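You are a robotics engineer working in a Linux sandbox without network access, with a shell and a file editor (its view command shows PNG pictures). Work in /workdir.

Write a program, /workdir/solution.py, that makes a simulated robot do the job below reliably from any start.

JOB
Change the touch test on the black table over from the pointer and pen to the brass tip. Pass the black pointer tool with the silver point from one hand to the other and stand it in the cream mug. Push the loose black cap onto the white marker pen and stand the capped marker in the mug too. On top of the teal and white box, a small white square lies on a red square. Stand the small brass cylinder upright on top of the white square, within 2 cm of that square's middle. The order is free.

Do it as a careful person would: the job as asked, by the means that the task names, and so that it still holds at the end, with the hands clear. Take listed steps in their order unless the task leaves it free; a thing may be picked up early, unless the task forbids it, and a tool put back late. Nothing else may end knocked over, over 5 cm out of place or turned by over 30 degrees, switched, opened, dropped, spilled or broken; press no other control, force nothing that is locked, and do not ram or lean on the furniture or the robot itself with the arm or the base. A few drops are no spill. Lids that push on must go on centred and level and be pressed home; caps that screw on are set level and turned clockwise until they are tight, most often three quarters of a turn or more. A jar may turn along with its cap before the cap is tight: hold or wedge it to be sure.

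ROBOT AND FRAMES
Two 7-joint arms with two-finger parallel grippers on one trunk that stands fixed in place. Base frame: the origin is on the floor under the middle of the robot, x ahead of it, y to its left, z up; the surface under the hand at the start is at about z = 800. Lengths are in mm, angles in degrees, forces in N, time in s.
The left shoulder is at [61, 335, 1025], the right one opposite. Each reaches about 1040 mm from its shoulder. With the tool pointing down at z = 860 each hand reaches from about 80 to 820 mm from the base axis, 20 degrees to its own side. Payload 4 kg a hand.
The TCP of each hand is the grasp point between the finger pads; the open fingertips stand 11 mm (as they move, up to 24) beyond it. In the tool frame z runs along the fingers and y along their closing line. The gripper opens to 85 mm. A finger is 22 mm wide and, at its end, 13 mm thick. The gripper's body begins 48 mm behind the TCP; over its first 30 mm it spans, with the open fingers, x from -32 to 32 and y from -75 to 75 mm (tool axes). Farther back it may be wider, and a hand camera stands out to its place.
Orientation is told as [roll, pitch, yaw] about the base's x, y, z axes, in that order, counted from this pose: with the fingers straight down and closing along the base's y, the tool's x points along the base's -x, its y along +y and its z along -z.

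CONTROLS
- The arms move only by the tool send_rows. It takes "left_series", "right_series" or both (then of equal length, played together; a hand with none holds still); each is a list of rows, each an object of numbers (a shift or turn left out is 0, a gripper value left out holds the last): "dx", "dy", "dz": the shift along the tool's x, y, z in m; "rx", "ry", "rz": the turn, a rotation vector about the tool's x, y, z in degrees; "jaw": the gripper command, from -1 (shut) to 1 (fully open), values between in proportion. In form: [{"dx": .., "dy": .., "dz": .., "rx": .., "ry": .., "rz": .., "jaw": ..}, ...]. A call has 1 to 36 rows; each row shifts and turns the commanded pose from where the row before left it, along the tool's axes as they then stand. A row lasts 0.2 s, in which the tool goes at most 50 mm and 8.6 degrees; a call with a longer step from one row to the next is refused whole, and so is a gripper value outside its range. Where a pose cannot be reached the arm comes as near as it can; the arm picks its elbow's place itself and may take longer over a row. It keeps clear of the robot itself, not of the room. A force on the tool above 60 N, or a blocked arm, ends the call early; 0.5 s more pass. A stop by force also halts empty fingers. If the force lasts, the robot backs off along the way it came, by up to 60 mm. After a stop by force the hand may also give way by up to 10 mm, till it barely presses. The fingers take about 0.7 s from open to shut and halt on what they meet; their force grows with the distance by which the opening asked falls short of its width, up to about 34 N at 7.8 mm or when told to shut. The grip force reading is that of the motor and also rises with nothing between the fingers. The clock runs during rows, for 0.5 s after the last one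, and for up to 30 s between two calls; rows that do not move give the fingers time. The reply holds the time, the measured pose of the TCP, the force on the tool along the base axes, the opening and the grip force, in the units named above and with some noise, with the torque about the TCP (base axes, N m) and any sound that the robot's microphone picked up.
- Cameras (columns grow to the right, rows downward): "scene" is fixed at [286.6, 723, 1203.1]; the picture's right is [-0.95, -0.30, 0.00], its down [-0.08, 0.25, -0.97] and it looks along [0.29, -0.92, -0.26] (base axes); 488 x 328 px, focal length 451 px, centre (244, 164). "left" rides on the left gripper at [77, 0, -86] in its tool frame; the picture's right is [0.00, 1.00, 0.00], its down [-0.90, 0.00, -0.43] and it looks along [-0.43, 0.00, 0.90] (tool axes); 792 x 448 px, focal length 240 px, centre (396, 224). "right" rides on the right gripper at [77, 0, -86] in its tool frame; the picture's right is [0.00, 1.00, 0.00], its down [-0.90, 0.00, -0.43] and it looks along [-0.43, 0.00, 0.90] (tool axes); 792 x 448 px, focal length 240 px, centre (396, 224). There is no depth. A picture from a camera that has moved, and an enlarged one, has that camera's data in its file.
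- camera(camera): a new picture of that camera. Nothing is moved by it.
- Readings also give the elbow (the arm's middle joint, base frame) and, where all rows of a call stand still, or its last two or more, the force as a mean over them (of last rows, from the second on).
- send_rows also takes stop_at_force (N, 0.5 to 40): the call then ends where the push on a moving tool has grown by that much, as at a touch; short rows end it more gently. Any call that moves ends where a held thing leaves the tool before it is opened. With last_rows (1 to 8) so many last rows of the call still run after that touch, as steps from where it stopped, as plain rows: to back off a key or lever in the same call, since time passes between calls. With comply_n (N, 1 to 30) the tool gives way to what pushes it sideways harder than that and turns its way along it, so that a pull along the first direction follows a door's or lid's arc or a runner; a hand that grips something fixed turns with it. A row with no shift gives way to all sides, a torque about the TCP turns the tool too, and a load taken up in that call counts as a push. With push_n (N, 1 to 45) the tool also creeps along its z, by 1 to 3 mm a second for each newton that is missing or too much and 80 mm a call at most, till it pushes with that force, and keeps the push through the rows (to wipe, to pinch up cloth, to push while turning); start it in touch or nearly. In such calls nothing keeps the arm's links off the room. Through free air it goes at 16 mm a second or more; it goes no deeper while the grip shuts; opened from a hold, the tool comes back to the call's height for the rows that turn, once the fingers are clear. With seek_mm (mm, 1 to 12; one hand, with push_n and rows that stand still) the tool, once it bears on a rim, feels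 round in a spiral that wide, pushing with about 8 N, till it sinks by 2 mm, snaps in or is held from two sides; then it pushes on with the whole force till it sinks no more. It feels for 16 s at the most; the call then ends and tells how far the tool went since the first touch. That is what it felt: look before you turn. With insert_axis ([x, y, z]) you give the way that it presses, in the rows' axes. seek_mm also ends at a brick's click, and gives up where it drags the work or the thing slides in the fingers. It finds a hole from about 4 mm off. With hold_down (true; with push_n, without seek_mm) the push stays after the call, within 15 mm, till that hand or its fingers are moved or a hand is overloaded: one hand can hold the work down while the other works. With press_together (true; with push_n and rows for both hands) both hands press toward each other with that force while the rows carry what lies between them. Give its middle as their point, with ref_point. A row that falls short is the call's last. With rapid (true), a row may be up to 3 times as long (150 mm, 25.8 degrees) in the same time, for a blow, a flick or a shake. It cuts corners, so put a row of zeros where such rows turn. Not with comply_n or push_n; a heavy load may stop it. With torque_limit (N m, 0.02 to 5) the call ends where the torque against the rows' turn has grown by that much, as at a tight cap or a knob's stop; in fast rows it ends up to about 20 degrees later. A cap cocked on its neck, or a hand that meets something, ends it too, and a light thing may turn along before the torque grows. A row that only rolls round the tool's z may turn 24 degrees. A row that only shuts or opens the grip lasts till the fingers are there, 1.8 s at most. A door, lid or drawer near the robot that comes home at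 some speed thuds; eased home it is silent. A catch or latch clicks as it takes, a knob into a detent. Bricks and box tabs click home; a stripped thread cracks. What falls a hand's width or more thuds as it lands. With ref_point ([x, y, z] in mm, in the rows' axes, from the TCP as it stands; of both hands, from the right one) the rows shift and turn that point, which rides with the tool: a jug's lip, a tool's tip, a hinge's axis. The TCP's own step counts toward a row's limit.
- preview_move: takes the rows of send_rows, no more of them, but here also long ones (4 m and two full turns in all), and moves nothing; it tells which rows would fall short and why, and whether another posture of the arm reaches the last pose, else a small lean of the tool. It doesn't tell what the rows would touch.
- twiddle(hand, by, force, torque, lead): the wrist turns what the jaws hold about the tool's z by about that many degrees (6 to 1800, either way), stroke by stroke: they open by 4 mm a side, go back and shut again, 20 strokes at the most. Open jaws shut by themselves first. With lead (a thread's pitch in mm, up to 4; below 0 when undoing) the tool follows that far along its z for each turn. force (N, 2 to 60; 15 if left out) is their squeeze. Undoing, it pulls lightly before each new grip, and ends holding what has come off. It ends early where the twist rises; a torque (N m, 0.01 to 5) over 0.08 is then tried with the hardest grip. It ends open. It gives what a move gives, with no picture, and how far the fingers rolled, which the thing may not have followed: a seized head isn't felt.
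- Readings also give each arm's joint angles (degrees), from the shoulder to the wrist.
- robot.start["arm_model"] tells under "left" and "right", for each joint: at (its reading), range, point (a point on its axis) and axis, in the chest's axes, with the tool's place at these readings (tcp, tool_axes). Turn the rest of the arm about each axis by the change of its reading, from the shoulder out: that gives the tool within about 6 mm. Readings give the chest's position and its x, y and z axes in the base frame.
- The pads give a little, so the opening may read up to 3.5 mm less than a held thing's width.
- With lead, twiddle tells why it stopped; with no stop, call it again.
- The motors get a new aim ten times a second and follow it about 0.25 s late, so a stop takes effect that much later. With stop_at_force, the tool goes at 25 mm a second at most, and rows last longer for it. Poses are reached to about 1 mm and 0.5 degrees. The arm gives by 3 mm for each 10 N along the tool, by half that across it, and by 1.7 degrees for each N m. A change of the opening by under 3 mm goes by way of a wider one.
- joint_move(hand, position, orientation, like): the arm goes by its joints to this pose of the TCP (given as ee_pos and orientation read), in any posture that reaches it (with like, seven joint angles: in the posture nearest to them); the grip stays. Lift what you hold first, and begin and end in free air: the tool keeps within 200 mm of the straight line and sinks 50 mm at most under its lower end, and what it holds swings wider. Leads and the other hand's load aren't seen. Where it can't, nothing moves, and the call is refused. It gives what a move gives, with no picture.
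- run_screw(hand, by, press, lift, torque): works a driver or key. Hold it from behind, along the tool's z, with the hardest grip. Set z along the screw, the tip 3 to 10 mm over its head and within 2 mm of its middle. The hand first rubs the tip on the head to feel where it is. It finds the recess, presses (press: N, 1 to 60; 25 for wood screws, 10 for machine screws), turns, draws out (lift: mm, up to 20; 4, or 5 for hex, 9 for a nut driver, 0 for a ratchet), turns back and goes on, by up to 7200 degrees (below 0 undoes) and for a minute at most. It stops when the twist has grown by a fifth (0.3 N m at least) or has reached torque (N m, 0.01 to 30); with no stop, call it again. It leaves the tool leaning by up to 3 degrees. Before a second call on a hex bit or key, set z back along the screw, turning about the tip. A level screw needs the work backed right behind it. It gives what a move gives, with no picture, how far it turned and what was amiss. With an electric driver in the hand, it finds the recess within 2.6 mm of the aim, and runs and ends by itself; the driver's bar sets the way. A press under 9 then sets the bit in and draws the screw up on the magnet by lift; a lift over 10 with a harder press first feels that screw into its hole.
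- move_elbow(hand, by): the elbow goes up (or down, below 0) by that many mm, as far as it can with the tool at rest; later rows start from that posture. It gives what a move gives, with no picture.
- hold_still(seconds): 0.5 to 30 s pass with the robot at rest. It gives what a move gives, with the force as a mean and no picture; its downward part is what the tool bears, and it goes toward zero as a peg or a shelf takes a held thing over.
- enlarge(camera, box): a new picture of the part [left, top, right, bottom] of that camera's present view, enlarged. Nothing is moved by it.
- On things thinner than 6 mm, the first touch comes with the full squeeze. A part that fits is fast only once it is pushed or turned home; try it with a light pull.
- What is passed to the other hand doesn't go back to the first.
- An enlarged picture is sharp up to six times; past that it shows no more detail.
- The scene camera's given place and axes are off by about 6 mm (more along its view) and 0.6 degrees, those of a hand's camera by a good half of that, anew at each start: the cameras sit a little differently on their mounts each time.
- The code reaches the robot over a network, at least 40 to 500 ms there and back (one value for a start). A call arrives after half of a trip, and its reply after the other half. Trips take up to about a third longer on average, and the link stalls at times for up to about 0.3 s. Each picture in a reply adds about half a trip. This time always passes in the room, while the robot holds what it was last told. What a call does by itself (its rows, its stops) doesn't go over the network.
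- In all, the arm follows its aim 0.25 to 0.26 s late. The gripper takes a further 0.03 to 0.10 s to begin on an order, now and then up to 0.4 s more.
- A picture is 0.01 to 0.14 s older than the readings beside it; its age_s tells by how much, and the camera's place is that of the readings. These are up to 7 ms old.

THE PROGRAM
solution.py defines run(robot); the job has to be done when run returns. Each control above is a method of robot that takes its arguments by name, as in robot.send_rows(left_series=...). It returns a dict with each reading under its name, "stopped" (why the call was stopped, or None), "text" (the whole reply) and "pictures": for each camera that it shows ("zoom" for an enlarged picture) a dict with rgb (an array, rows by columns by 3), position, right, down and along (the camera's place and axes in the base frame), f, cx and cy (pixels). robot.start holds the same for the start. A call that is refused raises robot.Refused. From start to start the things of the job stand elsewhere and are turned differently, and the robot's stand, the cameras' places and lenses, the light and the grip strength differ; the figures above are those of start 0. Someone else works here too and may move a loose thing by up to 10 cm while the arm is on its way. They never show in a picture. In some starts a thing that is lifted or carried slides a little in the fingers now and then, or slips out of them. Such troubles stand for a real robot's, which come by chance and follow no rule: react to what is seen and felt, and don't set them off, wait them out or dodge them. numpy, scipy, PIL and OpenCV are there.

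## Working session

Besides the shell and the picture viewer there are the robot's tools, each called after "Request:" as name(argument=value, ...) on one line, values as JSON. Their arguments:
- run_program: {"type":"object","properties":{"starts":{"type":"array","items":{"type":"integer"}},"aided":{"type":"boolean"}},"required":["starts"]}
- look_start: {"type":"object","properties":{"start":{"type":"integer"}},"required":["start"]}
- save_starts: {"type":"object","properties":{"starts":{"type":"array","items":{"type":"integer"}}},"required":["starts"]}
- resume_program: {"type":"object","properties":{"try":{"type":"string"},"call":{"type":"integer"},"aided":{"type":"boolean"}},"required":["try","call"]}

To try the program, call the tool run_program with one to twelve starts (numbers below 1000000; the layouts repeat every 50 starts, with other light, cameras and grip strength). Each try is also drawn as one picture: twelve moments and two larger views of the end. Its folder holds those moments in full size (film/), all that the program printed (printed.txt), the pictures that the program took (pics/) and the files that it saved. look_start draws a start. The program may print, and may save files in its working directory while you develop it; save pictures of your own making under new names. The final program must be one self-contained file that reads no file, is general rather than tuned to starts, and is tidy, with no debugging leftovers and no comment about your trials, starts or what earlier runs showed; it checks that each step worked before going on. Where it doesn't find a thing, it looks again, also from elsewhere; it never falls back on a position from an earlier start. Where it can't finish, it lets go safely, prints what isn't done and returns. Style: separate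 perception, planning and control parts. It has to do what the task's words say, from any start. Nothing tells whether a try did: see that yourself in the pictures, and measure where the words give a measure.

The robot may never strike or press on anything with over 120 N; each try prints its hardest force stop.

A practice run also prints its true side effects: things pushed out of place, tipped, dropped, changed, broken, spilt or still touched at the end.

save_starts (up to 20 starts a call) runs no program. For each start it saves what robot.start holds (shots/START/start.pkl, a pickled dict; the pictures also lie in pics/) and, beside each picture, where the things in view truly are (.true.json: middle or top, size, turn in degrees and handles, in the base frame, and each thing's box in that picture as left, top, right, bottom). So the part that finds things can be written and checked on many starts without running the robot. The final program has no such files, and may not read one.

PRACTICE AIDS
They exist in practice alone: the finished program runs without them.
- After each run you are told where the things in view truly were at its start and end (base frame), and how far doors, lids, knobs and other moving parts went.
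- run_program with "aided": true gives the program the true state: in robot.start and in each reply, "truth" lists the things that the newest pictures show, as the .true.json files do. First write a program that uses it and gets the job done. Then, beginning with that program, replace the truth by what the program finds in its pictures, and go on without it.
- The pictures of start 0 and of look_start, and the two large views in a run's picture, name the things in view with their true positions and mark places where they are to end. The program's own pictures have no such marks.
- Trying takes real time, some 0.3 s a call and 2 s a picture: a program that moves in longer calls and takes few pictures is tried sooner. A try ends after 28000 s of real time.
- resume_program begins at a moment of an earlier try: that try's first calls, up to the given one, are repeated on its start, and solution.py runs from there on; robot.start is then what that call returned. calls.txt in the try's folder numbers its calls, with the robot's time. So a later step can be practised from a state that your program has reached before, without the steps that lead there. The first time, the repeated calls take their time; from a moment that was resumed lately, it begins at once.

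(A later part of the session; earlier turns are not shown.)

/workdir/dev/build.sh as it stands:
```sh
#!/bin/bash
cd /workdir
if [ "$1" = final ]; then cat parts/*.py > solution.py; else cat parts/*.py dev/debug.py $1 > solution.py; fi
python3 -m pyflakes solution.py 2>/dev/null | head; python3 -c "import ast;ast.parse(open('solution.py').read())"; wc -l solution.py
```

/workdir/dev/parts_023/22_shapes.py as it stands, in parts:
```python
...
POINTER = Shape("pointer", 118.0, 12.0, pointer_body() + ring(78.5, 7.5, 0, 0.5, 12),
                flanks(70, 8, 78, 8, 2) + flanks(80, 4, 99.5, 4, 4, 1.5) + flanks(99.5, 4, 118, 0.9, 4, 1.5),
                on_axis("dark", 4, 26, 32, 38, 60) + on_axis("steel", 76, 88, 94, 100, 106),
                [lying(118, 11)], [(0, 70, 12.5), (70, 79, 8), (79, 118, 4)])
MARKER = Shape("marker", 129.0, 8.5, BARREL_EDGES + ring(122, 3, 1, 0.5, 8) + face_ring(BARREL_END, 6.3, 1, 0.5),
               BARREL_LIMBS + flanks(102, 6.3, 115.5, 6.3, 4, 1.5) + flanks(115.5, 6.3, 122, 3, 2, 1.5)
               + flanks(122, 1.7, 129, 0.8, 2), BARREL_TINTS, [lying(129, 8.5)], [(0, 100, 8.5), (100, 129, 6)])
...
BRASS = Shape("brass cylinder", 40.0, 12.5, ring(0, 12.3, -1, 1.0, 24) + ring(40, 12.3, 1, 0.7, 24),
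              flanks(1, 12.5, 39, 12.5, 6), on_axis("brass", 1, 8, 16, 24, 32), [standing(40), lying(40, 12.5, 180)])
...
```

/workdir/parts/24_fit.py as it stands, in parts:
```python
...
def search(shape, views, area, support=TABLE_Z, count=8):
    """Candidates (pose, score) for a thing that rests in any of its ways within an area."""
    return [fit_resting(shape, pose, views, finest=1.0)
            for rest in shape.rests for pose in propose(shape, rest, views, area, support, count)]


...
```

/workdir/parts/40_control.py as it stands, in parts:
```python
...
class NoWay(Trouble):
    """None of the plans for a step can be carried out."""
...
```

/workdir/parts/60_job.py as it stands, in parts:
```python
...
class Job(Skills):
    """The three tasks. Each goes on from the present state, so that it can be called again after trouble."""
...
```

```bash
cd /workdir/dev; cat debug.py | head -90; cat lg.sh; cat s_lean.py | head -20
```

```text
# ---------------------------------------------------------------- development logging
import pickle, time, traceback
np.set_printoptions(precision=1, suppress=True, linewidth=250)
_LOG = open('log.txt', 'a')
_J = [None]
_DUMP = []
_NAMES = {'pointer': 'black pointer tool', 'marker': 'white marker pen', 'capped marker': 'white marker pen', 'cap': 'black marker cap',
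          'brass cylinder': 'brass test cylinder', 'mug': 'mug', 'box': 'teal and white box', 'white square': 'white square'}
_T = {}
_N = [0]
def _log(*a):
    print(f"[{_N[0]} {_J[0].arms.reply.get('time_s', 0):.0f}s c{time.process_time():.0f}]", *a, file=_LOG, flush=True)
def _desc(hand, t):
    z = t[:3, 2]
    return f'{hand[0]}{t[:3,3].round()} tilt {angle_between(-Z,z):.0f} az {bearing(z):.0f} tw {twist_of(hand,t):.0f}'
def _gd(g):
    return f'o{g[:3,3]} ax{np.degrees(np.arctan2(g[0,2],g[2,2])):.1f}'
class _Spy:
    def __init__(self, robot):
        self._r, self.start, self.Refused = robot, robot.start, robot.Refused
    def __getattr__(self, name):
        f = getattr(self._r, name)
        def call(**k):
            r = f(**k); _N[0] += 1
            for t in r.get('truth') or []: _T[t['name']] = t
            ex = [l for l in r['text'].split('\n') if l and not l.startswith(('left_', 'right_', 'chest', 'time_s')) and 'allow' not in l]
            if name == 'preview_move':
                if 'fall short' in r['text']: _log('  preview:', r['text'][:230].replace('\n', ' '))
            elif name not in ('camera', 'enlarge'):
                _J[0].arms.reply = r
                for h in HANDS:
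                    if h + '_series' in k or k.get('hand') == h:
                        t = _J[0].arms.tool(h)
                        _log('   ', name[:4], len(k.get(h + '_series', [])), k.get('stop_at_force', ''), _desc(h, t), 'w', r[h + '_gripper_width'], r[h + '_grip_force'], 'F', r[h + '_ft_force'],
                             'q', np.round(r[h + '_joint angles']).astype(int).tolist(), 'de', int(np.linalg.norm(elbow_and_wrist(h, t)[0] - r[h + '_elbow'])), r['stopped'] or '', ex or '')
            return r
        return call
def _wrap(cls, name, before=None, after=None):
    f = getattr(cls, name)
    def g(self, *a, **k):
        if before: before(self, *a, **k)
        try:
            r = f(self, *a, **k)
        except Trouble as e:
            if not getattr(e, 'seen', 0): e.seen = 1; _log('TROUBLE in', name, e)
            raise
        if after: after(self, r, *a, **k)
        return r
    setattr(cls, name, g)
def _nm(a): return ' '.join(x.name if isinstance(x, Shape) else x for x in a if isinstance(x, (Shape, str)))
for _n in 'shove pick lay_down bring_over take_over_pointer check_square put_cap_on press_cap aim_cap watch go_home let_go hand_on stow_pointer stow_marker set_brass check_mug confirm find lower'.split():
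    if hasattr(Job, _n):
        _wrap(Job, _n, None if _n in ('find', 'go_home', 'confirm') else (lambda n: lambda s, *a, **k: _log(n, _nm(a)))(_n))
def _rec(s, r, shape, views, area, doubt=0):
    t = _T.get(_NAMES[shape.name]); p = s.scene.poses.get(shape)
    sc = None if p is None else round(fit_resting(shape, p, views, 0.3, 1.0)[1], 2)
    _log('  recognise', shape.name, r, sc, None if p is None else (shape.middle(p), round(float(bearing(p[:3, 2]))), round(p[2, 2])), t and (t['centre'], t['yaw'], t['tilt']))
    if not r: _dump('rec', shape=shape.name, views=views, area=area, pose=p, truth=t)
_wrap(Job, 'recognise', after=_rec)
def _dump(kind, views, **k):
    vs = [dict(png=cv2.imencode('.png', v.rgb)[1], f=v.f, cx=v.cx, cy=v.cy, pose=v.pose, hand=v.hand, hands=v.hands) for v in views]
    with open('dump.pkl', 'ab') as f: pickle.dump(dict(kind=kind, n=_N[0], views=vs, **k), f)
_fit_held = fit_held
def fit_held(shape, grip, views, holder):
    g, s = _fit_held(shape, grip, views, holder)
    t = _T.get(_NAMES[shape.name]); w = _J[0].arms.tool(holder) @ g
    _log('  held', shape.name, holder, len(views), f'{s:.2f}', _gd(grip), '->', _gd(g), '| mid', along(w, 64.5 if shape is CAPPED else shape.length / 2), f'tilt {angle_between(w[:3,2], Z):.1f}', t and (t['centre'], t['yaw'], t['tilt']))
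    _dump('held', views, shape=shape.name, grip=grip, fit=g, score=s, holder=holder, truth=t)
    return g, s
_fit_in_mug = fit_in_mug
def fit_in_mug(shape, mug, views, fd):
    p, s = _fit_in_mug(shape, mug, views, fd)
    t = _T.get(_NAMES[shape.name])
    _log('  in mug', shape.name, f'{s:.2f}', along(p, 64.5 if shape is CAPPED else shape.length / 2), f'tilt {angle_between(p[:3,2], Z):.1f}', t and (t['centre'], t['yaw'], t['tilt']))
    _dump('mug', views, shape=shape.name, mug=mug, fit=p, score=s, truth=t)
    return p, s
_wrap(Job, 'approach', lambda s, p: _log('  plan', f'{p.cost:.1f}', _desc(p.hand, p.tool), p.opening, '' if p.grip is None else _gd(p.grip)))
def run(robot):
    job = _J[0] = Job(_Spy(robot))
    for t in robot.start.get('truth') or []: _T[t['name']] = t
    try:
        job.do()
    except Exception:
        _log(traceback.format_exc()); print(traceback.format_exc()[-600:])
    _log('END', [s.name for s in job.placed]); print('placed', len(job.placed), 'calls', _N[0], 'cpu', int(time.process_time()))
#!/bin/bash
# compact log: lg.sh run [all]
f=$(ls -d /workdir/runs/$1*)
for d in $f; do echo "== $d"; if [ -z "$2" ]; then grep -v '     send\|     hold' $d/log.txt | grep -v '\] watch\|\] let_go\|\] lower' | sed 's/array//g; s/  */ /g' | cut -c1-210; else sed 's/array//g; s/  */ /g' $d/log.txt| cut -c1-220; fi; done

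def _do(self):
    self.take_stock()
    for want, ch in ((20, grasps(BRASS, (8,), (10,), (8, 10))), (20, grasps(BRASS, (20,), (20,), (20, 20))), (10, grasps(BRASS, (12,), (40,), (12, 40))), (20, grasps(BRASS, (12,), (50,), (12, 40)))):
      try:
        def plans():
            for p in pick_plans(self.scene, 'left', self.arms.tool('left'), BRASS, ch):
                if abs(abs(np.degrees(np.arcsin(p.tool[2, 1]))) - want) < 3: yield p
        hand = self.pick(BRASS, plans)
        self.eyes.wide(hand); t = _T['brass test cylinder']
        _log('LEAN', want, self.arms.opening(hand), t['centre'], t['tilt'], BRASS.middle(self.held_pose(hand)), angle_between(-Z, self.held_pose(hand)[:3, 2]))
        self.set_aside(hand)
      except Trouble as e: _log('T', e)
    self.go_home('left'); self.go_home('right')
Job.do = _do
```

```bash
cd /workdir/dev; cat > s_shove.py <<'EOF'

_forced = set()
_pick0 = Job.pick
def _pick(self, shape, planner):
    if shape in (POINTER, MARKER, BRASS) and shape not in _forced:
        _forced.add(shape)
        raise NoWay('forced')
    return _pick0(self, shape, planner)
Job.pick = _pick
EOF
./build.sh dev/s_shove.py
```

```text
2452 solution.py
```

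Request:
run_program(starts=[1,3], aided=true)

```text
start 1: the program ran to its end; ended at 400 s after 216 calls; force stops 0; side effects: none; picture: runs/034_start1/film.png
truly, at the start (base frame, mm): black pointer tool middle [943.0, 80.0, 811.0], turned 108.0 degrees; mug middle [581.0, -302.0, 847.0], turned -143.0 degrees; white marker pen middle [622.0, -86.0, 808.0], turned -2.0 degrees; brass test cylinder middle [780.0, -66.0, 820.0], turned -16.0 degrees; white square middle [690.0, 240.0, 894.0], turned 0.0 degrees; black marker cap middle [499.0, -130.0, 821.0], turned 0.0 degrees; red test square middle [690.0, 240.0, 886.0], turned 0.0 degrees; teal and white box middle [703.0, 267.0, 840.0], turned -1.0 degrees; lamp head middle [698.0, 335.0, 1375.0], turned to 0.0 degrees (shut -25.0, open 25.0)
truly, at the end (base frame, mm): black pointer tool middle [610.0, -301.0, 866.0], turned 147.0 degrees; mug middle [581.0, -302.0, 847.0], turned -143.0 degrees; white marker pen middle [583.0, -272.0, 872.0], turned -5.0 degrees; brass test cylinder middle [690.0, 242.0, 917.0], turned 10.0 degrees; white square middle [691.0, 240.0, 894.0], turned 0.0 degrees; black marker cap middle [577.0, -264.0, 928.0], turned 17.0 degrees; red test square middle [690.0, 240.0, 886.0], turned 0.0 degrees; teal and white box middle [703.0, 267.0, 840.0], turned -1.0 degrees; lamp swivel foot middle [708.0, 478.0, 890.0], turned to 0.0 degrees (shut -60.0, open 60.0); lower lamp arm middle [648.0, 563.0, 1084.0], turned to 0.0 degrees (shut -20.0, open 20.0); camera lead middle [878.0, 239.0, 1028.0]
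truly, parts that move: lamp head turns from -25 (shut) to 25 (open) degrees: 0 at the start, 0 to 0 on the way, 0 at the end; lamp swivel foot turns from -60 (shut) to 60 (open) degrees: 0 at the start, 0 to 0 on the way, 0 at the end; lower lamp arm turns from -20 (shut) to 20 (open) degrees: 0 at the start, 0 to 0 on the way, 0 at the end; upper lamp arm turns from -25 (shut) to 25 (open) degrees: 0 at the start, 0 to 0 on the way, 0 at the end
Done.
placed 3 calls 216 cpu 98

start 3: the program ran to its end; ended at 493 s after 272 calls; force stops 0; side effects: brass pin tipped; picture: runs/034_start3/film.png
truly, at the start (base frame, mm): black pointer tool middle [868.0, -35.0, 811.0], turned 28.0 degrees; mug middle [643.0, -187.0, 847.0], turned 88.0 degrees; white marker pen middle [572.0, -86.0, 808.0], turned -2.0 degrees; brass test cylinder middle [505.0, -74.0, 820.0], turned 128.0 degrees; white square middle [640.0, 240.0, 894.0], turned 0.0 degrees; red test square middle [640.0, 240.0, 886.0], turned 0.0 degrees; black marker cap middle [449.0, -130.0, 821.0], turned 0.0 degrees; teal and white box middle [653.0, 267.0, 840.0], turned -1.0 degrees; lamp head middle [648.0, 335.0, 1375.0], turned to 0.0 degrees (shut -25.0, open 25.0); camera lead middle [828.0, 239.0, 1028.0]
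truly, at the end (base frame, mm): black pointer tool middle [574.0, -254.0, 865.0], turned -60.0 degrees; mug middle [583.0, -249.0, 847.0], turned 89.0 degrees; white marker pen middle [574.0, -281.0, 871.0], turned 169.0 degrees; brass test cylinder middle [641.0, 241.0, 917.0], turned 20.0 degrees; white square middle [640.0, 240.0, 894.0], turned 0.0 degrees; black marker cap middle [573.0, -281.0, 928.0], turned -12.0 degrees; red test square middle [640.0, 240.0, 886.0], turned 0.0 degrees; teal and white box middle [653.0, 267.0, 840.0], turned -1.0 degrees; lower lamp arm middle [598.0, 563.0, 1084.0], turned to 0.0 degrees (shut -20.0, open 20.0); camera lead middle [828.0, 239.0, 1028.0]
truly, parts that move: lamp head turns from -25 (shut) to 25 (open) degrees: 0 at the start, 0 to 0 on the way, 0 at the end; lamp swivel foot turns from -60 (shut) to 60 (open) degrees: 0 at the start, 0 to 0 on the way, 0 at the end; lower lamp arm turns from -20 (shut) to 20 (open) degrees: 0 at the start, 0 to 0 on the way, 0 at the end; upper lamp arm turns from -25 (shut) to 25 (open) degrees: 0 at the start, 0 to 0 on the way, 0 at the end
Trouble: the right hand did not get through: stopped in row 5 (right hand): the held thing left the tool; the commanded pose is now the measured one
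Trouble: the left hand did not get through: stopped in row 10 (left hand): the held thing left the tool; the commanded pose is now the measured one
Done.
placed 3 calls 272 cpu 114
```

```bash
cd /workdir; dev/lg.sh 034_start3 | grep -v "in mug\|plan " | cut -c1-190 | head -120; dev/lg.sh 034_start1 all | grep -A22 "shove pointer" | cut -c1-200
```

```text
== /workdir/runs/034_start3
[4 6s c1] join 0 r[ 400. -200. 1039.] tilt 0 az 162 tw 90 w 85.1 0.0 F [-0.2, -0.3, -0.7] q [14, 9, -8, 98, 1, 73, 68] de 10 
[10 13s c8] recognise box True 0.66 (([654.5, 268. , 880. ]), 0, 1) ([653.0, 267.0, 840.0], -1.0, 0)
[11 13s c9] recognise white square True 0.5 (([640. , 243.2, 897. ]), 0, 1) ([640.0, 240.0, 894.0], 0.0, 0)
[11 13s c10] recognise mug True 0.62 (([ 642. , -204.2, 847.5]), 0, -1) ([643.0, -187.0, 847.0], 88.0, 0)
[11 13s c17] recognise marker True 0.45 (([572.5, -85.3, 808.5]), 90, 0) ([572.0, -86.0, 808.0], -2.0, 90)
[12 13s c21] recognise pointer True 0.41 (([869. , -33.8, 811. ]), 29, 0) ([868.0, -35.0, 811.0], 28.0, 0)
[12 13s c22] recognise brass cylinder True 0.71 (([505. , -73.2, 820. ]), 0, -1) ([505.0, -74.0, 820.0], 128.0, 0)
[12 13s c33] recognise cap True 0.49 (([ 450.4, -129.2, 821. ]), 0, -1) ([449.0, -130.0, 821.0], 0.0, 0)
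[12 13s c33] stow_pointer 
[12 13s c33] shove pointer
[18 52s c35] recognise pointer True 0.59 (([868.2, -34.8, 811. ]), 28, 0) ([868.0, -35.0, 811.0], 28.0, 0)
[24 74s c43] pick pointer
[27 77s c44] recognise pointer True 0.47 (([822.2, 10.2, 811. ]), 73, 0) ([822.0, 9.0, 811.0], 73.0, 0)
[31 82s c46] recognise pointer True 0.64 (([821.8, 9.2, 811. ]), 73, 0) ([822.0, 9.0, 811.0], 73.0, 0)
[36 92s c46] TROUBLE in pick the right hand did not get through: stopped in row 5 (right hand): the held thing left the tool; the commanded pose is now the measured one
[38 95s c46] stow_pointer 
[38 95s c46] pick pointer
[43 104s c48] recognise pointer True 0.56 (([819.8, 3.4, 811. ]), 61, 0) ([820.0, 2.0, 811.0], 60.0, 0)
[49 113s c50] recognise pointer True 0.64 (([819.8, 2.9, 811. ]), 61, 0) ([820.0, 2.0, 811.0], 60.0, 0)
[54 122s c50] take_over_pointer right
[63 135s c53] held pointer right 2 0.50 o[-46.8 -0. -7.3] ax60.0 -> o[-47.5 -0.5 -6.8] ax60.6 | mid [409.7 63.6 895.4] tilt 154.2 ([410.0, 63.0, 896.0], -158.0, 87)
[67 144s c53] hand_on right
[69 148s c53] bring_over left mug
[79 165s c56] held pointer left 2 0.53 o[ 7.2 -0.3 2.9] ax-40.4 -> o[ 7.2 -1.5 2.4] ax-40.4 | mid [ 640.9 -190.6 989.9] tilt 171.6 ([640.0, -192.0, 990.0], -91.0, 84)
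[82 165s c57] recognise mug True 0.45 (([ 582.5, -266.2, 847.5]), 0, -1) ([583.0, -249.0, 847.0], 89.0, 0)
[92 183s c60] held pointer left 2 0.53 o[ 7.2 -1.5 2.4] ax-40.4 -> o[ 5.8 -1.3 4. ] ax-41.0 | mid [ 582.7 -253.9 987.8] tilt 172.6 ([582.0, -255.0, 990.0], -87.0, 83)
[94 183s c60] recognise mug True 0.61 (([ 582.2, -267. , 847.5]), 0, -1) ([583.0, -249.0, 847.0], 89.0, 0)
[98 195s c61] recognise mug True 0.6 (([ 582.2, -267.2, 847.5]), 0, -1) ([583.0, -249.0, 847.0], 89.0, 0)
[100 199s c61] check_mug pointer
[110 211s c62] recognise mug True 0.5 (([ 582.2, -266.8, 847.5]), 0, -1) ([583.0, -249.0, 847.0], 89.0, 0)
[110 211s c69] stow_marker 
[110 211s c71] pick cap
[116 226s c74] recognise cap True 0.66 (([ 450. , -128.4, 821. ]), 0, -1) ([449.0, -130.0, 821.0], 0.0, 0)
[116 226s c74] recognise mug False 0.0 (([ 582.2, -266.8, 847.5]), 0, -1) ([583.0, -249.0, 847.0], 89.0, 0)
[120 238s c75] shove marker
[126 246s c76] recognise marker True 0.53 (([571.5, -85.5, 808.5]), 90, 0) ([572.0, -86.0, 808.0], -2.0, 90)
[132 270s c84] pick marker
[135 272s c86] recognise marker True 0.51 (([608.5, -79. , 808.5]), 115, 0) ([609.0, -79.0, 808.0], -155.0, 90)
[139 276s c87] recognise marker True 0.48 (([608.5, -79. , 808.5]), 115, 0) ([609.0, -79.0, 808.0], -155.0, 90)
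[139 276s c87] recognise mug False 0.0 (([ 582.2, -266.8, 847.5]), 0, -1) ([583.0, -249.0, 847.0], 89.0, 0)
[144 285s c88] put_cap_on right
[149 296s c89] press_cap right
[149 296s c89] aim_cap right
[154 299s c89] held cap left 2 0.54 o[5.7 0. 3.7] ax-35.0 -> o[ 6.6 -0. 4.2] ax-34.2 | mid [444.9 114.8 945.2] tilt 112.9 ([444.0, 115.0, 945.0], 18.0, 66)
[156 299s c90] held marker right 2 0.45 o[-58. -0. 17.5] ax90.0 -> o[-58. -1.1 19.5] ax90.6 | mid [421.6 68. 900.7] tilt 66.3 ([422.0, 67.0, 901.0], -160.0, 67)
[170 324s c90] hand_on right
[172 327s c91] bring_over left mug
[183 348s c94] held capped marker left 2 0.53 o[-73.1 6. 121.5] ax145.8 -> o[-74.1 3.9 121.4] ax145.3 | mid [ 574.4 -281.9 994.1] tilt 0.8 ([576.0, -280.0, 993.0], 169.0, 3)
[185 348s c94] recognise mug True 0.44 (([ 582.5, -266.8, 847.5]), 0, -1) ([583.0, -249.0, 847.0], 89.0, 0)
[189 361s c95] recognise mug True 0.52 (([ 582.2, -267.2, 847.5]), 0, -1) ([583.0, -249.0, 847.0], 89.0, 0)
[191 364s c95] check_mug capped marker
[201 376s c96] recognise mug True 0.48 (([ 582.5, -266. , 847.5]), 0, -1) ([583.0, -249.0, 847.0], 89.0, 0)
[201 376s c98] set_brass 
[201 376s c98] shove brass cylinder
[205 381s c99] recognise brass cylinder True 0.79 (([505.5, -73.5, 820. ]), 0, -1) ([505.0, -74.0, 820.0], 128.0, 0)
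[213 404s c104] pick brass cylinder
[218 410s c105] recognise brass cylinder True 0.71 (([557.8, -85.5, 820. ]), 0, -1) ([558.0, -86.0, 820.0], 98.0, 0)
[224 417s c107] recognise brass cylinder True 0.63 (([557.8, -84.5, 820. ]), 0, -1) ([558.0, -86.0, 820.0], 98.0, 0)
[229 427s c107] bring_over left white square
[231 430s c107] TROUBLE in approach the left hand did not get through: stopped in row 10 (left hand): the held thing left the tool; the commanded pose is now the measured one
[233 432s c107] set_brass 
[238 438s c108] recognise brass cylinder True 0.52 (([551.8, -36.1, 812.5]), 95, 0) ([551.0, -37.0, 813.0], -176.0, 90)
[238 438s c108] pick brass cylinder
[242 445s c109] recognise brass cylinder True 0.56 (([551.8, -35.8, 812.5]), 94, 0) ([551.0, -37.0, 813.0], -176.0, 90)
[242 445s c109] recognise mug False 0.0 (([ 582.5, -266. , 847.5]), 0, -1) ([583.0, -249.0, 847.0], 89.0, 0)
[247 455s c109] bring_over right white square
[257 469s c111] held brass cylinder right 2 0.63 o[13. 0. 12.2] ax-60.0 -> o[12.9 0.2 12. ] ax-59.2 | mid [640.6 241.6 952.3] tilt 178.9 ([641.0, 242.0, 953.0], 24.0, 180)
[259 469s c112] recognise white square True 0.51 (([640. , 241.8, 897. ]), 0, 1) ([640.0, 240.0, 894.0], 0.0, 0)
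[264 481s c112] check_square 
[270 487s c114] recognise brass cylinder True 0.69 (([640.5, 243. , 917. ]), 0, -1) ([641.0, 241.0, 917.0], 20.0, 180)
[270 487s c114] recognise white square True 0.58 (([640. , 241.8, 897. ]), 0, 1) ([640.0, 240.0, 894.0], 0.0, 0)
[272 493s c115] END ['brass cylinder', 'capped marker', 'pointer']
[10 13s c35] shove pointer
[12 46s c35] send 8 r[ 465. -299. 950.] tilt 15 az 29 tw 30 w 85.2 0.1 F [0.6, 0.4, 0.4] q [-12, 12, -12, 115, -8, 40, 35] de 17 
[12 46s c35] watch left
[14 49s c35] send 6 l[800. 79. 959.] tilt 43 az -0 tw 0 w 85.4 0.0 F [-0.4, -0.9, 0.1] q [29, 46, 8, 69, 24, 28, -43] de 13 
[16 49s c36] recognise pointer True 0.69 (([942., 80., 811.]), 108, 0) ([943.0, 80.0, 811.0], 108.0, 0)
[16 49s c40] plan 7.7 l[903. 30. 829.] tilt 53 az 0 tw -22 2.0 
[18 58s c41] send 6 l[903. 30. 900.] tilt 53 az 0 tw -22 w 1.4 0.1 F [0.8, 0.2, 0.0] q [31, 64, 13, 49, 33, 23, -34] de 25 
[19 62s c41] send 17 4.0 l[904. 30. 830.] tilt 53 az 0 tw -22 w 1.4 0.0 F [0.4, 0.0, -0.1] q [33, 70, 19, 50, 33, 17, -40] de 42 
[20 66s c41] send 15 6.0 l[965. 50. 831.] tilt 53 az 0 tw -22 w 1.4 0.0 F [-0.1, 0.4, -0.8] q [24, 79, 7, 27, 30, 28, -25] de 4 
[21 68s c41] send 7 l[960. 48. 902.] tilt 53 az 0 tw -22 w 1.4 0.1 F [-0.5, 0.2, 0.6] q [24, 73, 4, 27, 29, 33, -20] de 3 
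[21 68s c41] pick pointer
[21 68s c41] watch left
[23 70s c41] send 6 l[800. 79. 980.] tilt 42 az 0 tw 0 w 85.3 0.0 F [-0.4, 0.0, 0.3] q [28, 45, 5, 67, 26, 32, -43] de 9 
[24 70s c42] recognise pointer True 0.53 (([962.5, 92.5, 811. ]), 144, 0) ([963.0, 93.0, 811.0], 145.0, 0)
[24 70s c43] plan 4.2 l[949. 96. 830.] tilt 41 az -14 tw -26 56.0 o[42.9 0. 61.7] ax-130.0
[24 70s c43] plan 5.9 l[953. 88. 827.] tilt 50 az 7 tw -3 76.0 o[30.9 -0. 62.5] ax-140.0
[26 75s c43] send 5 l[924. 83. 892.] tilt 50 az 7 tw -3 w 76.4 0.0 F [-0.5, 0.3, -0.6] q [27, 67, 12, 42, 29, 31, -43] de 23 
[28 75s c44] recognise pointer True 0.66 (([962. , 92.8, 811. ]), 145, 0) ([963.0, 93.0, 811.0], 145.0, 0)
[29 78s c44] send 3 l[934. 85. 869.] tilt 51 az 7 tw -3 w 76.4 0.0 F [0.2, -0.6, 0.7] q [27, 70, 12, 39, 29, 31, -43] de 19 
[30 81s c44] send 11 5.0 l[953. 88. 829.] tilt 51 az 7 tw -3 w 76.4 0.0 F [-0.2, 0.6, 1.2] q [25, 77, 12, 31, 28, 32, -42] de 16 
[31 82s c44] send 2 l[953. 88. 828.] tilt 51 az 8 tw -3 w 76.4 0.1 F [-1.0, 0.1, 0.2] q [25, 77, 12, 30, 28, 32, -43] de 15 
[32 84s c44] send 2 l[953. 88. 830.] tilt 51 az 7 tw -3 w 24.7 36.9 F [0.2, 0.6, 2.7] q [25, 77, 12, 30, 28, 32, -43] de 17 
[34 86s c44] send 5 l[934. 86. 874.] tilt 50 az 8 tw -3 w 24.7 37.1 F [0.0, -0.5, -1.0] q [27, 70, 12, 38, 28, 32, -43] de 20 
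```

```bash
cd /workdir; grep -n "def way_round" -A16 parts/*.py; dev/lg.sh 034_start3 all | sed -n '/^\[224 /,/^\[239 /p' | cut -c1-250
```

```text
parts/24_fit.py:236:def way_round(shape, pose, before):
parts/24_fit.py-237-    """The likelier pose of a thing whose ends look alike: it keeps its direction or topples away from its foot."""
parts/24_fit.py-238-    if before is None:
parts/24_fit.py-239-        return pose
parts/24_fit.py-240-    ahead = along(before, 200) - shape.middle(pose)
parts/24_fit.py-241-    return pose if pose[:3, 2] @ ahead > 0 else pose @ shape.reversal
parts/24_fit.py-242-
parts/24_fit.py-243-
parts/24_fit.py-244-def shows_mouth(cap, view):
parts/24_fit.py-245-    """Whether the cap's front end is a dark hollow within a lighter rim."""
parts/24_fit.py-246-    def circles(*radii):
parts/24_fit.py-247-        return apply(cap, np.vstack([radius * heading(np.arange(0, 360, 15)) for radius in radii]) + CAP.length * Z)
parts/24_fit.py-248-
parts/24_fit.py-249-    return brightness(view, circles(1.5, 3.0, 4.5)) < 0.7 * brightness(view, circles(7.3, 7.9))
parts/24_fit.py-250-
parts/24_fit.py-251-
parts/24_fit.py-252-def handle_bearing(mug, views):
[224 417s c107] recognise brass cylinder True 0.63 (([557.8, -84.5, 820. ]), 0, -1) ([558.0, -86.0, 820.0], 98.0, 0)
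[225 419s c107] send 3 l[541. -71. 875.] tilt 40 az -30 tw -30 w 52.3 0.1 F [-0.8, -0.4, 0.4] q [54, 36, 15, 109, -24, -3, 8] de 38 
[226 420s c107] send 2 l[538. -73. 876.] tilt 40 az -30 tw -30 w 52.3 0.0 F [-1.1, 0.0, -0.4] q [56, 36, 16, 109, -24, -3, 8] de 42 
[227 423s c107] send 11 5.0 l[550. -81. 834.] tilt 40 az -30 tw -30 w 52.3 0.0 F [-0.4, 0.0, -0.2] q [52, 42, 11, 107, -23, -8, 8] de 31 
[228 425s c107] send 2 l[550. -81. 835.] tilt 40 az -30 tw -30 w 24.8 40.4 F [-0.4, 0.2, 0.0] q [52, 42, 11, 107, -23, -8, 8] de 31 
[229 427s c107] send 5 l[538. -75. 882.] tilt 40 az -30 tw -30 w 24.8 41.4 F [0.1, 0.0, -1.5] q [56, 36, 17, 108, -24, -1, 8] de 43 
[229 427s c107] bring_over left white square
[229 427s c107] plan 1.5 l[634. 247. 931.] tilt 40 az -30 tw -30 41.0 
[231 430s c107] send 22 l[570. 27. 944.] tilt 40 az -29 tw -30 w 0.4 33.1 F [1.5, 2.1, -0.4] q [35, 25, 5, 112, -19, 4, 17] de 9 stopped in row 10 (left hand): the held thing left the tool; the commanded pose is now the 
[231 430s c107] TROUBLE in approach the left hand did not get through: stopped in row 10 (left hand): the held thing left the tool; the commanded pose is now the measured one
[233 432s c107] send 2 l[568. 24. 944.] tilt 40 az -30 tw -30 w 10.2 0.1 F [0.2, -0.4, 0.6] q [36, 25, 5, 112, -19, 4, 17] de 7 
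[233 432s c107] set_brass 
[235 435s c107] send 8 l[463. 297. 952.] tilt 15 az -30 tw -30 w 10.2 0.2 F [0.4, 0.9, 0.1] q [2, 11, 4, 115, -13, 42, 41] de 2 
[235 435s c107] watch right
[237 438s c108] send 8 r[505. -86. 918.] tilt 30 az 60 tw 30 w 84.7 0.0 F [1.0, -0.1, 0.2] q [-14, 30, -43, 111, 4, 22, 6] de 110 
[238 438s c108] recognise brass cylinder True 0.52 (([551.8, -36.1, 812.5]), 95, 0) ([551.0, -37.0, 813.0], -176.0, 90)
[238 438s c108] pick brass cylinder
[238 438s c108] plan 2.0 r[551. -51. 830.] tilt 30 az 83 tw -97 56.0 o[13. 0. 12.2] ax-60.0
[240 445s c109] send 21 r[545. -68. 895.] tilt 30 az 83 tw -97 w 56.2 0.0 F [-0.3, 0.8, 0.8] q [5, 36, -12, 96, -32, 42, -89] de 37 
[242 445s c109] recognise brass cylinder True 0.56 (([551.8, -35.8, 812.5]), 94, 0) ([551.0, -37.0, 813.0], -176.0, 90)
[242 445s c109] recognise mug False 0.0 (([ 582.5, -266. , 847.5]), 0, -1) ([583.0, -249.0, 847.0], 89.0, 0)
[243 447s c109] send 3 r[545. -62. 872.] tilt 30 az 83 tw -97 w 56.2 0.0 F [1.5, -0.9, 1.4] q [6, 38, -12, 97, -33, 39, -87] de 40 
[244 448s c109] send 2 r[550. -63. 873.] tilt 30 az 82 tw -98 w 56.2 0.0 F [0.1, -0.2, 0.0] q [6, 38, -12, 96, -33, 39, -88] de 37 
[245 452s c109] send 12 5.0 r[551. -51. 829.] tilt 30 az 82 tw -98 w 56.2 0.1 F [0.2, -0.7, -0.3] q [6, 43, -14, 97, -35, 33, -85] de 47 
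[246 453s c109] send 2 r[551. -51. 829.] tilt 30 az 82 tw -98 w 25.0 40.9 F [-1.1, -0.7, 0.7] q [6, 43, -14, 97, -35, 33, -85] de 47 
[247 455s c109] send 5 r[550. -61. 878.] tilt 30 az 82 tw -98 w 25.0 41.1 F [0.6, 0.6, -1.7] q [6, 38, -11, 96, -33, 40, -88] de 39 
[247 455s c109] bring_over right white square
[247 455s c109] plan 1.5 r[625. 235. 932.] tilt 60 az 30 tw 30 41.0 
[249 458s c110] send 7 l[ 380. 462. 1045.] tilt 5 az 9 tw -0 w 10.2 0.0 F [0.3, -0.4, -0.1] q [-8, 2, 16, 105, -2, 68, 25] de 4 
[251 464s c110] send 27 r[626. 233. 967.] tilt 60 az 30 tw 30 w 25.0 41.0 F [-0.3, 0.1, -2.1] q [73, 49, 37, 84, 12, -3, -43] de 112 
[251 464s c110] watch left
[253 469s c111] send 16 l[ 572. 314. 1034.] tilt 55 az -60 tw 60 w 85.3 0.1 F [0.5, 0.5, -1.0] q [-16, 26, 16, 102, -66, 74, 4] de 29 
[257 469s c111] held brass cylinder right 2 0.63 o[13. 0. 12.2] ax-60.0 -> o[12.9 0.2 12. ] ax-59.2 | mid [640.6 241.6 952.3] tilt 178.9 ([641.0, 242.0, 953.0], 24.0, 180)
[259 469s c112] recognise white square True 0.51 (([640. , 241.8, 897. ]), 0, 1) ([640.0, 240.0, 894.0], 0.0, 0)
[259 469s c112] plan 0.5 r[625. 233. 932.] tilt 59 az 30 tw 30 41.0 
[261 474s c112] send 6 r[626. 232. 966.] tilt 59 az 29 tw 30 w 25.0 41.1 F [-0.6, 0.9, -2.1] q [72, 49, 37, 84, 12, -2, -43] de 108 
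[261 474s c112] lower 
[262 478s c112] send 20 3.0 r[626. 232. 932.] tilt 60 az 29 tw 30 w 25.0 40.4 F [-0.2, 0.0, 1.3] q [74, 53, 39, 85, 10, -7, -44] de 124 stopped in row 15 (right hand): the force on the tool changed by as much as was aske
[262 478s c112] let_go 
[263 479s c112] send 2 r[626. 233. 932.] tilt 59 az 29 tw 30 w 40.5 0.0 F [-0.3, 0.1, -0.6] q [73, 53, 38, 85, 10, -6, -43] de 118 
[264 481s c112] send 5 r[601. 217. 984.] tilt 59 az 29 tw 31 w 40.5 0.0 F [-0.1, 1.3, 0.0] q [76, 46, 39, 89, 11, -2, -41] de 113 
[264 481s c112] check_square 
[266 485s c113] send 13 r[ 466. -299. 953.] tilt 15 az 30 tw 30 w 40.5 0.0 F [0.3, 0.6, -0.4] q [-21, 13, -23, 114, -3, 41, 31] de 36 
[266 485s c113] watch left
[268 487s c113] send 7 l[ 576. 302. 1011.] tilt 43 az -60 tw 30 w 85.3 0.2 F [-0.7, 0.3, 0.5] q [-10, 25, 15, 98, -55, 66, 21] de 32 
[270 487s c114] recognise brass cylinder True 0.69 (([640.5, 243. , 917. ]), 0, -1) ([641.0, 241.0, 917.0], 20.0, 180)
[270 487s c114] recognise white square True 0.58 (([640. , 241.8, 897. ]), 0, 1) ([640.0, 240.0, 894.0], 0.0, 0)
[272 493s c115] send 13 l[464. 297. 950.] tilt 15 az -32 tw -30 w 85.3 0.1 F [0.0, -0.2, 0.3] q [7, 11, 11, 116, -16, 42, 44] de 8 
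[272 493s c115] END ['brass cylinder', 'capped marker', 'pointer']
```

```bash
cd /workdir; for d in runs/0[12-9]*_start*; do [ -f $d/log.txt ] || continue; python3 - $d <<'EOF'
import sys,re
d=sys.argv[1];L=open(d+'/log.txt').read().splitlines()
cur=None
for i,l in enumerate(L):
    if '] pick ' in l: cur=l.split('] pick ')[1]
    if cur and 'brass' in cur and 'left the tool' in l and 'TROUBLE' not in l:
        prev=[x for x in L[:i] if ' send ' in x and (' l[' in x)==(' l[' in l)][-1]
        nxt=next((x for x in L[i:] if 'recognise brass cylinder True' in x),'')
        f=lambda s:re.sub(r' +',' ',s.replace('array',''))
        print(d);print('  ',f(prev)[:70]);print('  ',f(l)[:75],re.search(r'in row \d+',l).group(0));print('  ',f(nxt)[:150])
EOF
done
```

```text
runs/016_start6
   [260 377s c71] send 2 r[852. -10. 833.] tilt 50 az 30 tw 30 w 24.6 27.
   [261 380s c71] send 5 r[838. -19. 879.] tilt 50 az 30 tw 30 w 0.0 22.0 F [0 in row 5
   [266 383s c72] recognise brass cylinder True 0.43 (([862.9, 18.7, 812.5]), -119, 0) ([862.0, 19.0, 813.0], -27.0, 90)
runs/020_start6
   [179 269s c62] send 5 r[837. -19. 877.] tilt 50 az 30 tw 30 w 24.5 28.
   [183 274s c63] send 16 r[775. 86. 989.] tilt 50 az 30 tw 30 w 0.2 18.1 F [- in row 10
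   [190 284s c64] recognise brass cylinder True 0.59 (([881.4, -14.9, 812.5]), 179, 0) ([882.0, -15.0, 813.0], 88.0, 90)
runs/020_start6
   [199 297s c66] send 5 l[857. -8. 876.] tilt 40 az -15 tw -14 w 24.8 27
   [201 301s c67] send 19 l[758. 8. 932.] tilt 36 az -1 tw 2 w 0.0 22.4 F [-0. in row 7
   [208 311s c69] recognise brass cylinder True 0.54 (([878. , -27.7, 812.5]), 153, 0) ([878.0, -27.0, 813.0], 64.0, 90)
runs/021_start17
   [183 323s c112] send 20 r[ 465. -300. 949.] tilt 15 az 30 tw 30 w 25.0
   [191 333s c113] send 20 r[550. -28. 958.] tilt 27 az 41 tw 38 w 0.2 26.4 F  in row 11
   [199 341s c115] recognise brass cylinder True 0.42 (([ 470.6, -163.9, 812.5]), 18, 0) None
runs/026_start28
   [172 279s c71] send 5 l[502. -13. 884.] tilt 30 az -29 tw -30 w 24.6 3
   [174 282s c71] send 15 l[607. 132. 952.] tilt 30 az -29 tw -30 w 0.2 23.7 F in row 10
   [180 286s c72] recognise brass cylinder True 0.52 (([539.6, 43.6, 812.5]), 91, 0) None
runs/026_start28
   [191 305s c74] send 5 r[540. 12. 876.] tilt 40 az 92 tw -88 w 25.3 32.
   [193 307s c74] send 28 r[552. 26. 990.] tilt 39 az 89 tw -78 w 0.0 24.4 F [ in row 7
   [201 317s c76] recognise brass cylinder True 0.48 (([538.1, -30.8, 812.5]), 97, 0) None
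runs/032_start28
   [89 165s c28] send 2 l[347. -58. 838.] tilt 15 az -19 tw -20 w 24.5 32
   [90 167s c28] send 33 l[355. 23. 939.] tilt 15 az -19 tw -20 w 0.0 26.9 F [ in row 9
   [97 176s c29] recognise brass cylinder True 0.55 (([333.5, -83. , 812.5]), 54, 0) ([334.0, -83.0, 813.0], 144.0, 90)
runs/032_start28
   [263 439s c54] send 2 l[346. -59. 838.] tilt 15 az -20 tw -20 w 24.8 3
   [264 442s c54] send 27 l[364. 134. 858.] tilt 15 az -19 tw -20 w 0.1 25.4 F in row 12
   [271 449s c54] recognise brass cylinder True 0.49 (([373.2, 92.3, 812.5]), -119, 0) ([375.0, 92.0, 813.0], -28.0, 90)
runs/032_start28
   [280 464s c55] send 5 l[389. 118. 875.] tilt 40 az -117 tw 63 w 25.0 3
   [282 466s c56] send 25 l[379. 67. 875.] tilt 43 az -114 tw 10 w 0.0 26.8 F  in row 9
   [288 472s c56] recognise brass cylinder True 0.45 (([392. , 70.8, 812.5]), -142, 0) ([393.0, 71.0, 813.0], 128.0, 90)
runs/032_start28
   [268 447s c54] send 11 r[ 472. -297. 955.] tilt 15 az 30 tw 30 w 85.2 
   [282 466s c56] T the left hand did not get through: stopped in row 9 (left  in row 9
   [288 472s c56] recognise brass cylinder True 0.45 (([392. , 70.8, 812.5]), -142, 0) ([393.0, 71.0, 813.0], 128.0, 90)
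runs/032_start28
   [296 484s c57] send 5 l[417. 89. 876.] tilt 40 az -142 tw 38 w 24.8 32
   [298 487s c58] send 23 l[398. 43. 874.] tilt 41 az -130 tw -13 w 0.0 25.9 F in row 9
   [303 492s c58] recognise brass cylinder True 0.53 (([403.2, 11.1, 812.5]), 174, 0) ([404.0, 12.0, 813.0], 85.0, 90)
runs/032_start28
   [268 447s c54] send 11 r[ 472. -297. 955.] tilt 15 az 30 tw 30 w 85.2 
   [298 487s c58] T the left hand did not get through: stopped in row 9 (left  in row 9
   [303 492s c58] recognise brass cylinder True 0.53 (([403.2, 11.1, 812.5]), 174, 0) ([404.0, 12.0, 813.0], 85.0, 90)
runs/032_start28
   [311 504s c59] send 5 l[427. 16. 879.] tilt 30 az -172 tw 7 w 25.1 32.
   [313 507s c60] send 24 l[400. -12. 873.] tilt 40 az -146 tw -52 w 0.1 23.9  in row 12
   [320 516s c61] recognise brass cylinder True 0.54 (([392. , -25.4, 812.5]), 145, 0) ([392.0, -25.0, 813.0], 56.0, 90)
runs/032_start28
   [268 447s c54] send 11 r[ 472. -297. 955.] tilt 15 az 30 tw 30 w 85.2 
   [313 507s c60] T the left hand did not get through: stopped in row 12 (left in row 12
   [320 516s c61] recognise brass cylinder True 0.54 (([392. , -25.4, 812.5]), 145, 0) ([392.0, -25.0, 813.0], 56.0, 90)
runs/032_start6
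   [49 101s c29] send 2 l[371. 160. 838.] tilt 0 az 178 tw -20 w 24.9 28.
   [50 103s c29] send 27 l[352. -21. 859.] tilt 0 az 178 tw -20 w 0.2 22.8 F [ in row 9
   [57 111s c30] recognise brass cylinder True 0.52 (([317. , 70.3, 812.5]), -108, 0) ([317.0, 70.0, 813.0], -17.0, 90)
runs/034_start3
   [229 427s c107] send 5 l[538. -75. 882.] tilt 40 az -30 tw -30 w 24.8 
   [231 430s c107] send 22 l[570. 27. 944.] tilt 40 az -29 tw -30 w 0.4 33.1 F in row 10
   [238 438s c108] recognise brass cylinder True 0.52 (([551.8, -36.1, 812.5]), 95, 0) ([551.0, -37.0, 813.0], -176.0, 90)
```

```bash
cd /workdir; head -c 600 runs/034_start3/calls.txt; echo; ls runs/034_start3 | head; for d in runs/0[23]*_start*; do [ -f $d/log.txt ] || continue; python3 - $d <<'EOF'
import sys,re
d=sys.argv[1];L=open(d+'/log.txt').read().splitlines()
cur=None
for i,l in enumerate(L):
    if 'left the tool' in l and ' send ' in l and d[5:8]!='032':
        prev=[x for x in L[:i] if ' send ' in x and (' l[' in x)==(' l[' in l)][-1]
        nxt=next((x for x in L[i:] if 'recognise' in x and ' True' in x),'')
        if 'brass' in nxt: continue
        f=lambda s:re.sub(r' +',' ',s.replace('array',''))
        print(d[5:],f(prev).split('send')[1][:44],'|',f(l).split('send')[1][:44],re.search(r'in row \d+',l).group(0),'|',f(nxt).split('recognise')[-1][:55])
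EOF
done
```

```text
1 3.2 s send_rows
2 3.4 s camera
3 3.7 s camera
4 6.5 s joint_move
5 10.2 s send_rows
6 10.4 s camera
7 10.7 s camera
8 12.9 s send_rows
9 13.1 s camera
10 13.4 s camera
11 20.9 s enlarge
12 33.3 s enlarge
13 46.4 s preview_move
14 48.7 s send_rows
15 49.3 s preview_move
16 51.8 s send_rows
17 52.0 s camera
18 52.3 s enlarge
19 61.2 s preview_move
20 62.9 s send_rows
21 64.0 s send_rows
22 68.1 s send_rows
23 72.0 s send_rows
24 74.1 s send_rows
25 74.7 s preview_move
26 76.8 s send_rows
27 77.0 s camera
28 79.4 s preview_move
29 82.5 s send_rows
30 82.7 s camera
31 83.0 s enlarge
32 85.4 s se
calls.txt
dump.pkl
film
film.png
log.txt
pics
printed.txt
solution.py
020_start6  15 l[466. 302. 949.] tilt 15 az -30 tw -30  |  13 l[471. 213. 949.] tilt 32 az -79 tw -14  in row 7 |  marker True 0.43 (([360.4, -21.8, 808.5]), 26, 0) ([36
023_start23  11 l[468. 301. 952.] tilt 15 az -30 tw -31  |  11 l[476. 259. 954.] tilt 17 az -60 tw -24  in row 4 |  marker True 0.48 (([442.3, -1.7, 808.5]), 29, 0) None
026_start29  2 l[ 423. -15. 1015.] tilt 59 az -88 tw -76 |  26 l[ 422. -16. 1110.] tilt 56 az -67 tw -6 in row 10 |  pointer True 0.49 (([462.8, 66.2, 811. ]), -75, 0) Non
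033_start56  2 l[447. 56. 900.] tilt 43 az -129 tw 66 w  |  30 l[ 508. -59. 1011.] tilt 38 az -101 tw 1 in row 15 |  pointer True 0.59 (([463.7, -73.5, 811. ]), -67, 0) No
033_start62  5 r[661. 38. 879.] tilt 21 az 111 tw -46 w  |  33 r[484. -42. 919.] tilt 60 az 120 tw 75 w in row 33 |  pointer True 0.49 (([378.2, 48.8, 811. ]), 180, 0) Non
033_start62  2 l[461. -13. 918.] tilt 49 az -109 tw 1 w  |  15 l[613. -68. 998.] tilt 42 az -56 tw -19  in row 11 |  mug True 0.52 (([ 711.8, -115.2, 847.5]), 0, -1) None
034_start3  2 r[817. -3. 829.] tilt 30 az 60 tw 61 w 24 |  5 r[811. -12. 878.] tilt 30 az 60 tw 61 w 0 in row 5 |  pointer True 0.56 (([819.8, 3.4, 811. ]), 61, 0) ([820
```

```bash
cd /workdir; dev/lg.sh 026_start29 all | grep -i "brass\|TROUBLE" | cut -c1-170; dev/lg.sh 032_start28 all | grep -i "recognise brass\|left the\|\] L\|\] T \|lay_down\|DROP" | cut -c1-200 | head -50; ls dev/s_*.py
```

```text
[11 16s c18] recognise brass cylinder True 0.68 (([ 516. , -175.8, 820. ]), 0, -1) None
[40 89s c37] TROUBLE in approach the left hand did not get through: stopped in row 10 (left hand): the held thing left the tool; the commanded pose is now the measured on
[115 209s c62] TROUBLE in pick the marker slipped out of the fingers
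[122 215s c66] recognise brass cylinder True 0.74 (([ 507. , -122.5, 820. ]), 0, -1) None
[128 225s c66] TROUBLE in pick the fingers did not close properly on the marker
[133 227s c68] recognise brass cylinder True 0.52 (([ 507. , -118. , 812.5]), -27, 0) None
[202 325s c80] set_brass 
[202 325s c80] pick brass cylinder
[206 332s c81] recognise brass cylinder True 0.58 (([ 508.5, -118. , 812.5]), -26, 0) None
[220 353s c83] held brass cylinder right 2 0.60 o[11.5 0. 10. ] ax-50.0 -> o[12.6 0.7 10.2] ax-50.8 | mid [639. 191.1 950.6] tilt 178.9 None
[233 369s c85] recognise brass cylinder True 0.73 (([640.5, 190.5, 917. ]), 0, -1) None
[235 374s c86] END ['brass cylinder', 'capped marker', 'pointer']
[9 10s c15] recognise brass cylinder True 0.63 (([517. , -19.2, 820. ]), 0, -1) ([517.0, -19.0, 820.0], 96.0, 0)
[17 41s c25] recognise brass cylinder True 0.82 (([517.2, -19.5, 820. ]), 0, -1) ([517.0, -19.0, 820.0], 96.0, 0)
[24 54s c26] lower 
[27 60s c26] let_go 
[54 110s c26] T the left hand did not get through: it fell short
[60 118s c27] recognise brass cylinder True 0.75 (([371. , 161.2, 820. ]), 0, -1) ([371.0, 161.0, 820.0], 172.0, 0)
[70 132s c28] lower 
[71 135s c28] let_go 
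[90 167s c28] send 33 l[355. 23. 939.] tilt 15 az -19 tw -20 w 0.0 26.9 F [1.5, 0.8, -1.0] q [0, 42, -84, 111, 61, 69, -86] de 246 stopped in row 9 (left hand): the held thing left the tool; the comma
[97 176s c29] recognise brass cylinder True 0.55 (([333.5, -83. , 812.5]), 54, 0) ([334.0, -83.0, 813.0], 144.0, 90)
[103 185s c31] recognise brass cylinder True 0.51 (([335. , -83. , 812.5]), 54, 0) ([334.0, -83.0, 813.0], 144.0, 90)
[110 198s c31] lower 
[111 202s c31] let_go 
[160 293s c33] recognise brass cylinder False None None ([411.0, 172.0, 867.0], -168.0, 30)
[164 298s c34] recognise brass cylinder False None None ([411.0, 172.0, 867.0], -168.0, 30)
[168 303s c34] recognise brass cylinder False None None ([411.0, 172.0, 867.0], -168.0, 30)
[171 306s c35] recognise brass cylinder False None None ([411.0, 173.0, 867.0], -168.0, 30)
[174 309s c36] recognise brass cylinder False None None ([411.0, 172.0, 867.0], -168.0, 30)
[177 312s c37] recognise brass cylinder False None None ([411.0, 173.0, 867.0], -168.0, 30)
[180 316s c38] recognise brass cylinder False None None ([411.0, 173.0, 867.0], -168.0, 30)
[183 320s c39] recognise brass cylinder False None None ([411.0, 172.0, 867.0], -168.0, 30)
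[188 325s c39] recognise brass cylinder False None None ([466.0, 303.0, 931.0], -172.0, 20)
[194 333s c41] recognise brass cylinder True 0.43 (([ 925.6, -355.5, 812.5]), 81, 0) ([411.0, 172.0, 866.0], -168.0, 31)
[196 338s c41] lower 
[199 343s c41] let_go 
[214 374s c45] recognise brass cylinder False None None ([410.0, 171.0, 870.0], 103.0, 30)
[217 378s c46] recognise brass cylinder False None None ([410.0, 171.0, 870.0], 103.0, 30)
[221 384s c47] recognise brass cylinder False None None ([410.0, 171.0, 870.0], 103.0, 30)
[224 388s c48] recognise brass cylinder False None None ([410.0, 171.0, 870.0], 103.0, 30)
[229 391s c49] recognise brass cylinder False None None ([410.0, 171.0, 870.0], 103.0, 30)
[232 394s c50] recognise brass cylinder False None None ([410.0, 171.0, 870.0], 103.0, 30)
[235 398s c50] recognise brass cylinder False None None ([410.0, 171.0, 870.0], 103.0, 30)
[238 402s c51] recognise brass cylinder False None None ([410.0, 171.0, 870.0], 103.0, 30)
[243 408s c52] recognise brass cylinder False None None ([467.0, 299.0, 933.0], 105.0, 19)
[249 415s c53] recognise brass cylinder True 0.43 (([ 927.3, -355.7, 812.5]), 82, 0) ([406.0, 170.0, 864.0], 105.0, 30)
[251 420s c53] lower 
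[253 424s c53] let_go 
[264 442s c54] send 27 l[364. 134. 858.] tilt 15 az -19 tw -20 w 0.1 25.4 F [-1.0, 0.0, 0.6] q [1, 24, -45, 131, 54, 28, -69] de 102 stopped in row 12 (left hand): the held thing left the tool; the co
[271 449s c54] recognise brass cylinder True 0.49 (([373.2, 92.3, 812.5]), -119, 0) ([375.0, 92.0, 813.0], -28.0, 90)
[275 454s c55] recognise brass cylinder True 0.62 (([374.2, 92. , 812.5]), -117, 0) ([375.0, 92.0, 813.0], -28.0, 90)
[282 466s c56] send 25 l[379. 67. 875.] tilt 43 az -114 tw 10 w 0.0 26.8 F [0.0, -0.6, 0.5] q [-29, 56, -65, 111, 10, 40, -40] de 248 stopped in row 9 (left hand): the held thing left the tool; the co
[282 466s c56] TROUBLE in approach the left hand did not get through: stopped in row 9 (left hand): the held thing left the tool; the commanded pose is now the measured one
[282 466s c56] T the left hand did not get through: stopped in row 9 (left hand): the held thing left the tool; the commanded pose is now the measured one
[288 472s c56] recognise brass cylinder True 0.45 (([392. , 70.8, 812.5]), -142, 0) ([393.0, 71.0, 813.0], 128.0, 90)
[292 476s c57] recognise brass cylinder True 0.63 (([392.5, 70.8, 812.5]), -142, 0) ([393.0, 71.0, 813.0], 128.0, 90)
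[298 487s c58] send 23 l[398. 43. 874.] tilt 41 az -130 tw -13 w 0.0 25.9 F [0.3, -0.5, 0.3] q [-19, 61, -65, 96, 14, 56, -26] de 238 stopped in row 9 (left hand): the held thing left the tool; the co
[298 487s c58] TROUBLE in approach the left hand did not get through: stopped in row 9 (left hand): the held thing left the tool; the commanded pose is now the measured one
[298 487s c58] T the left hand did not get through: stopped in row 9 (left hand): the held thing left the tool; the commanded pose is now the measured one
[303 492s c58] recognise brass cylinder True 0.53 (([403.2, 11.1, 812.5]), 174, 0) ([404.0, 12.0, 813.0], 85.0, 90)
[307 496s c59] recognise brass cylinder True 0.58 (([403.8, 11.8, 812.5]), 175, 0) ([404.0, 12.0, 813.0], 85.0, 90)
dev/s_cap.py
dev/s_ends.py
dev/s_fall.py
dev/s_lean.py
dev/s_post.py
dev/s_probe.py
dev/s_prof.py
dev/s_shove.py
```

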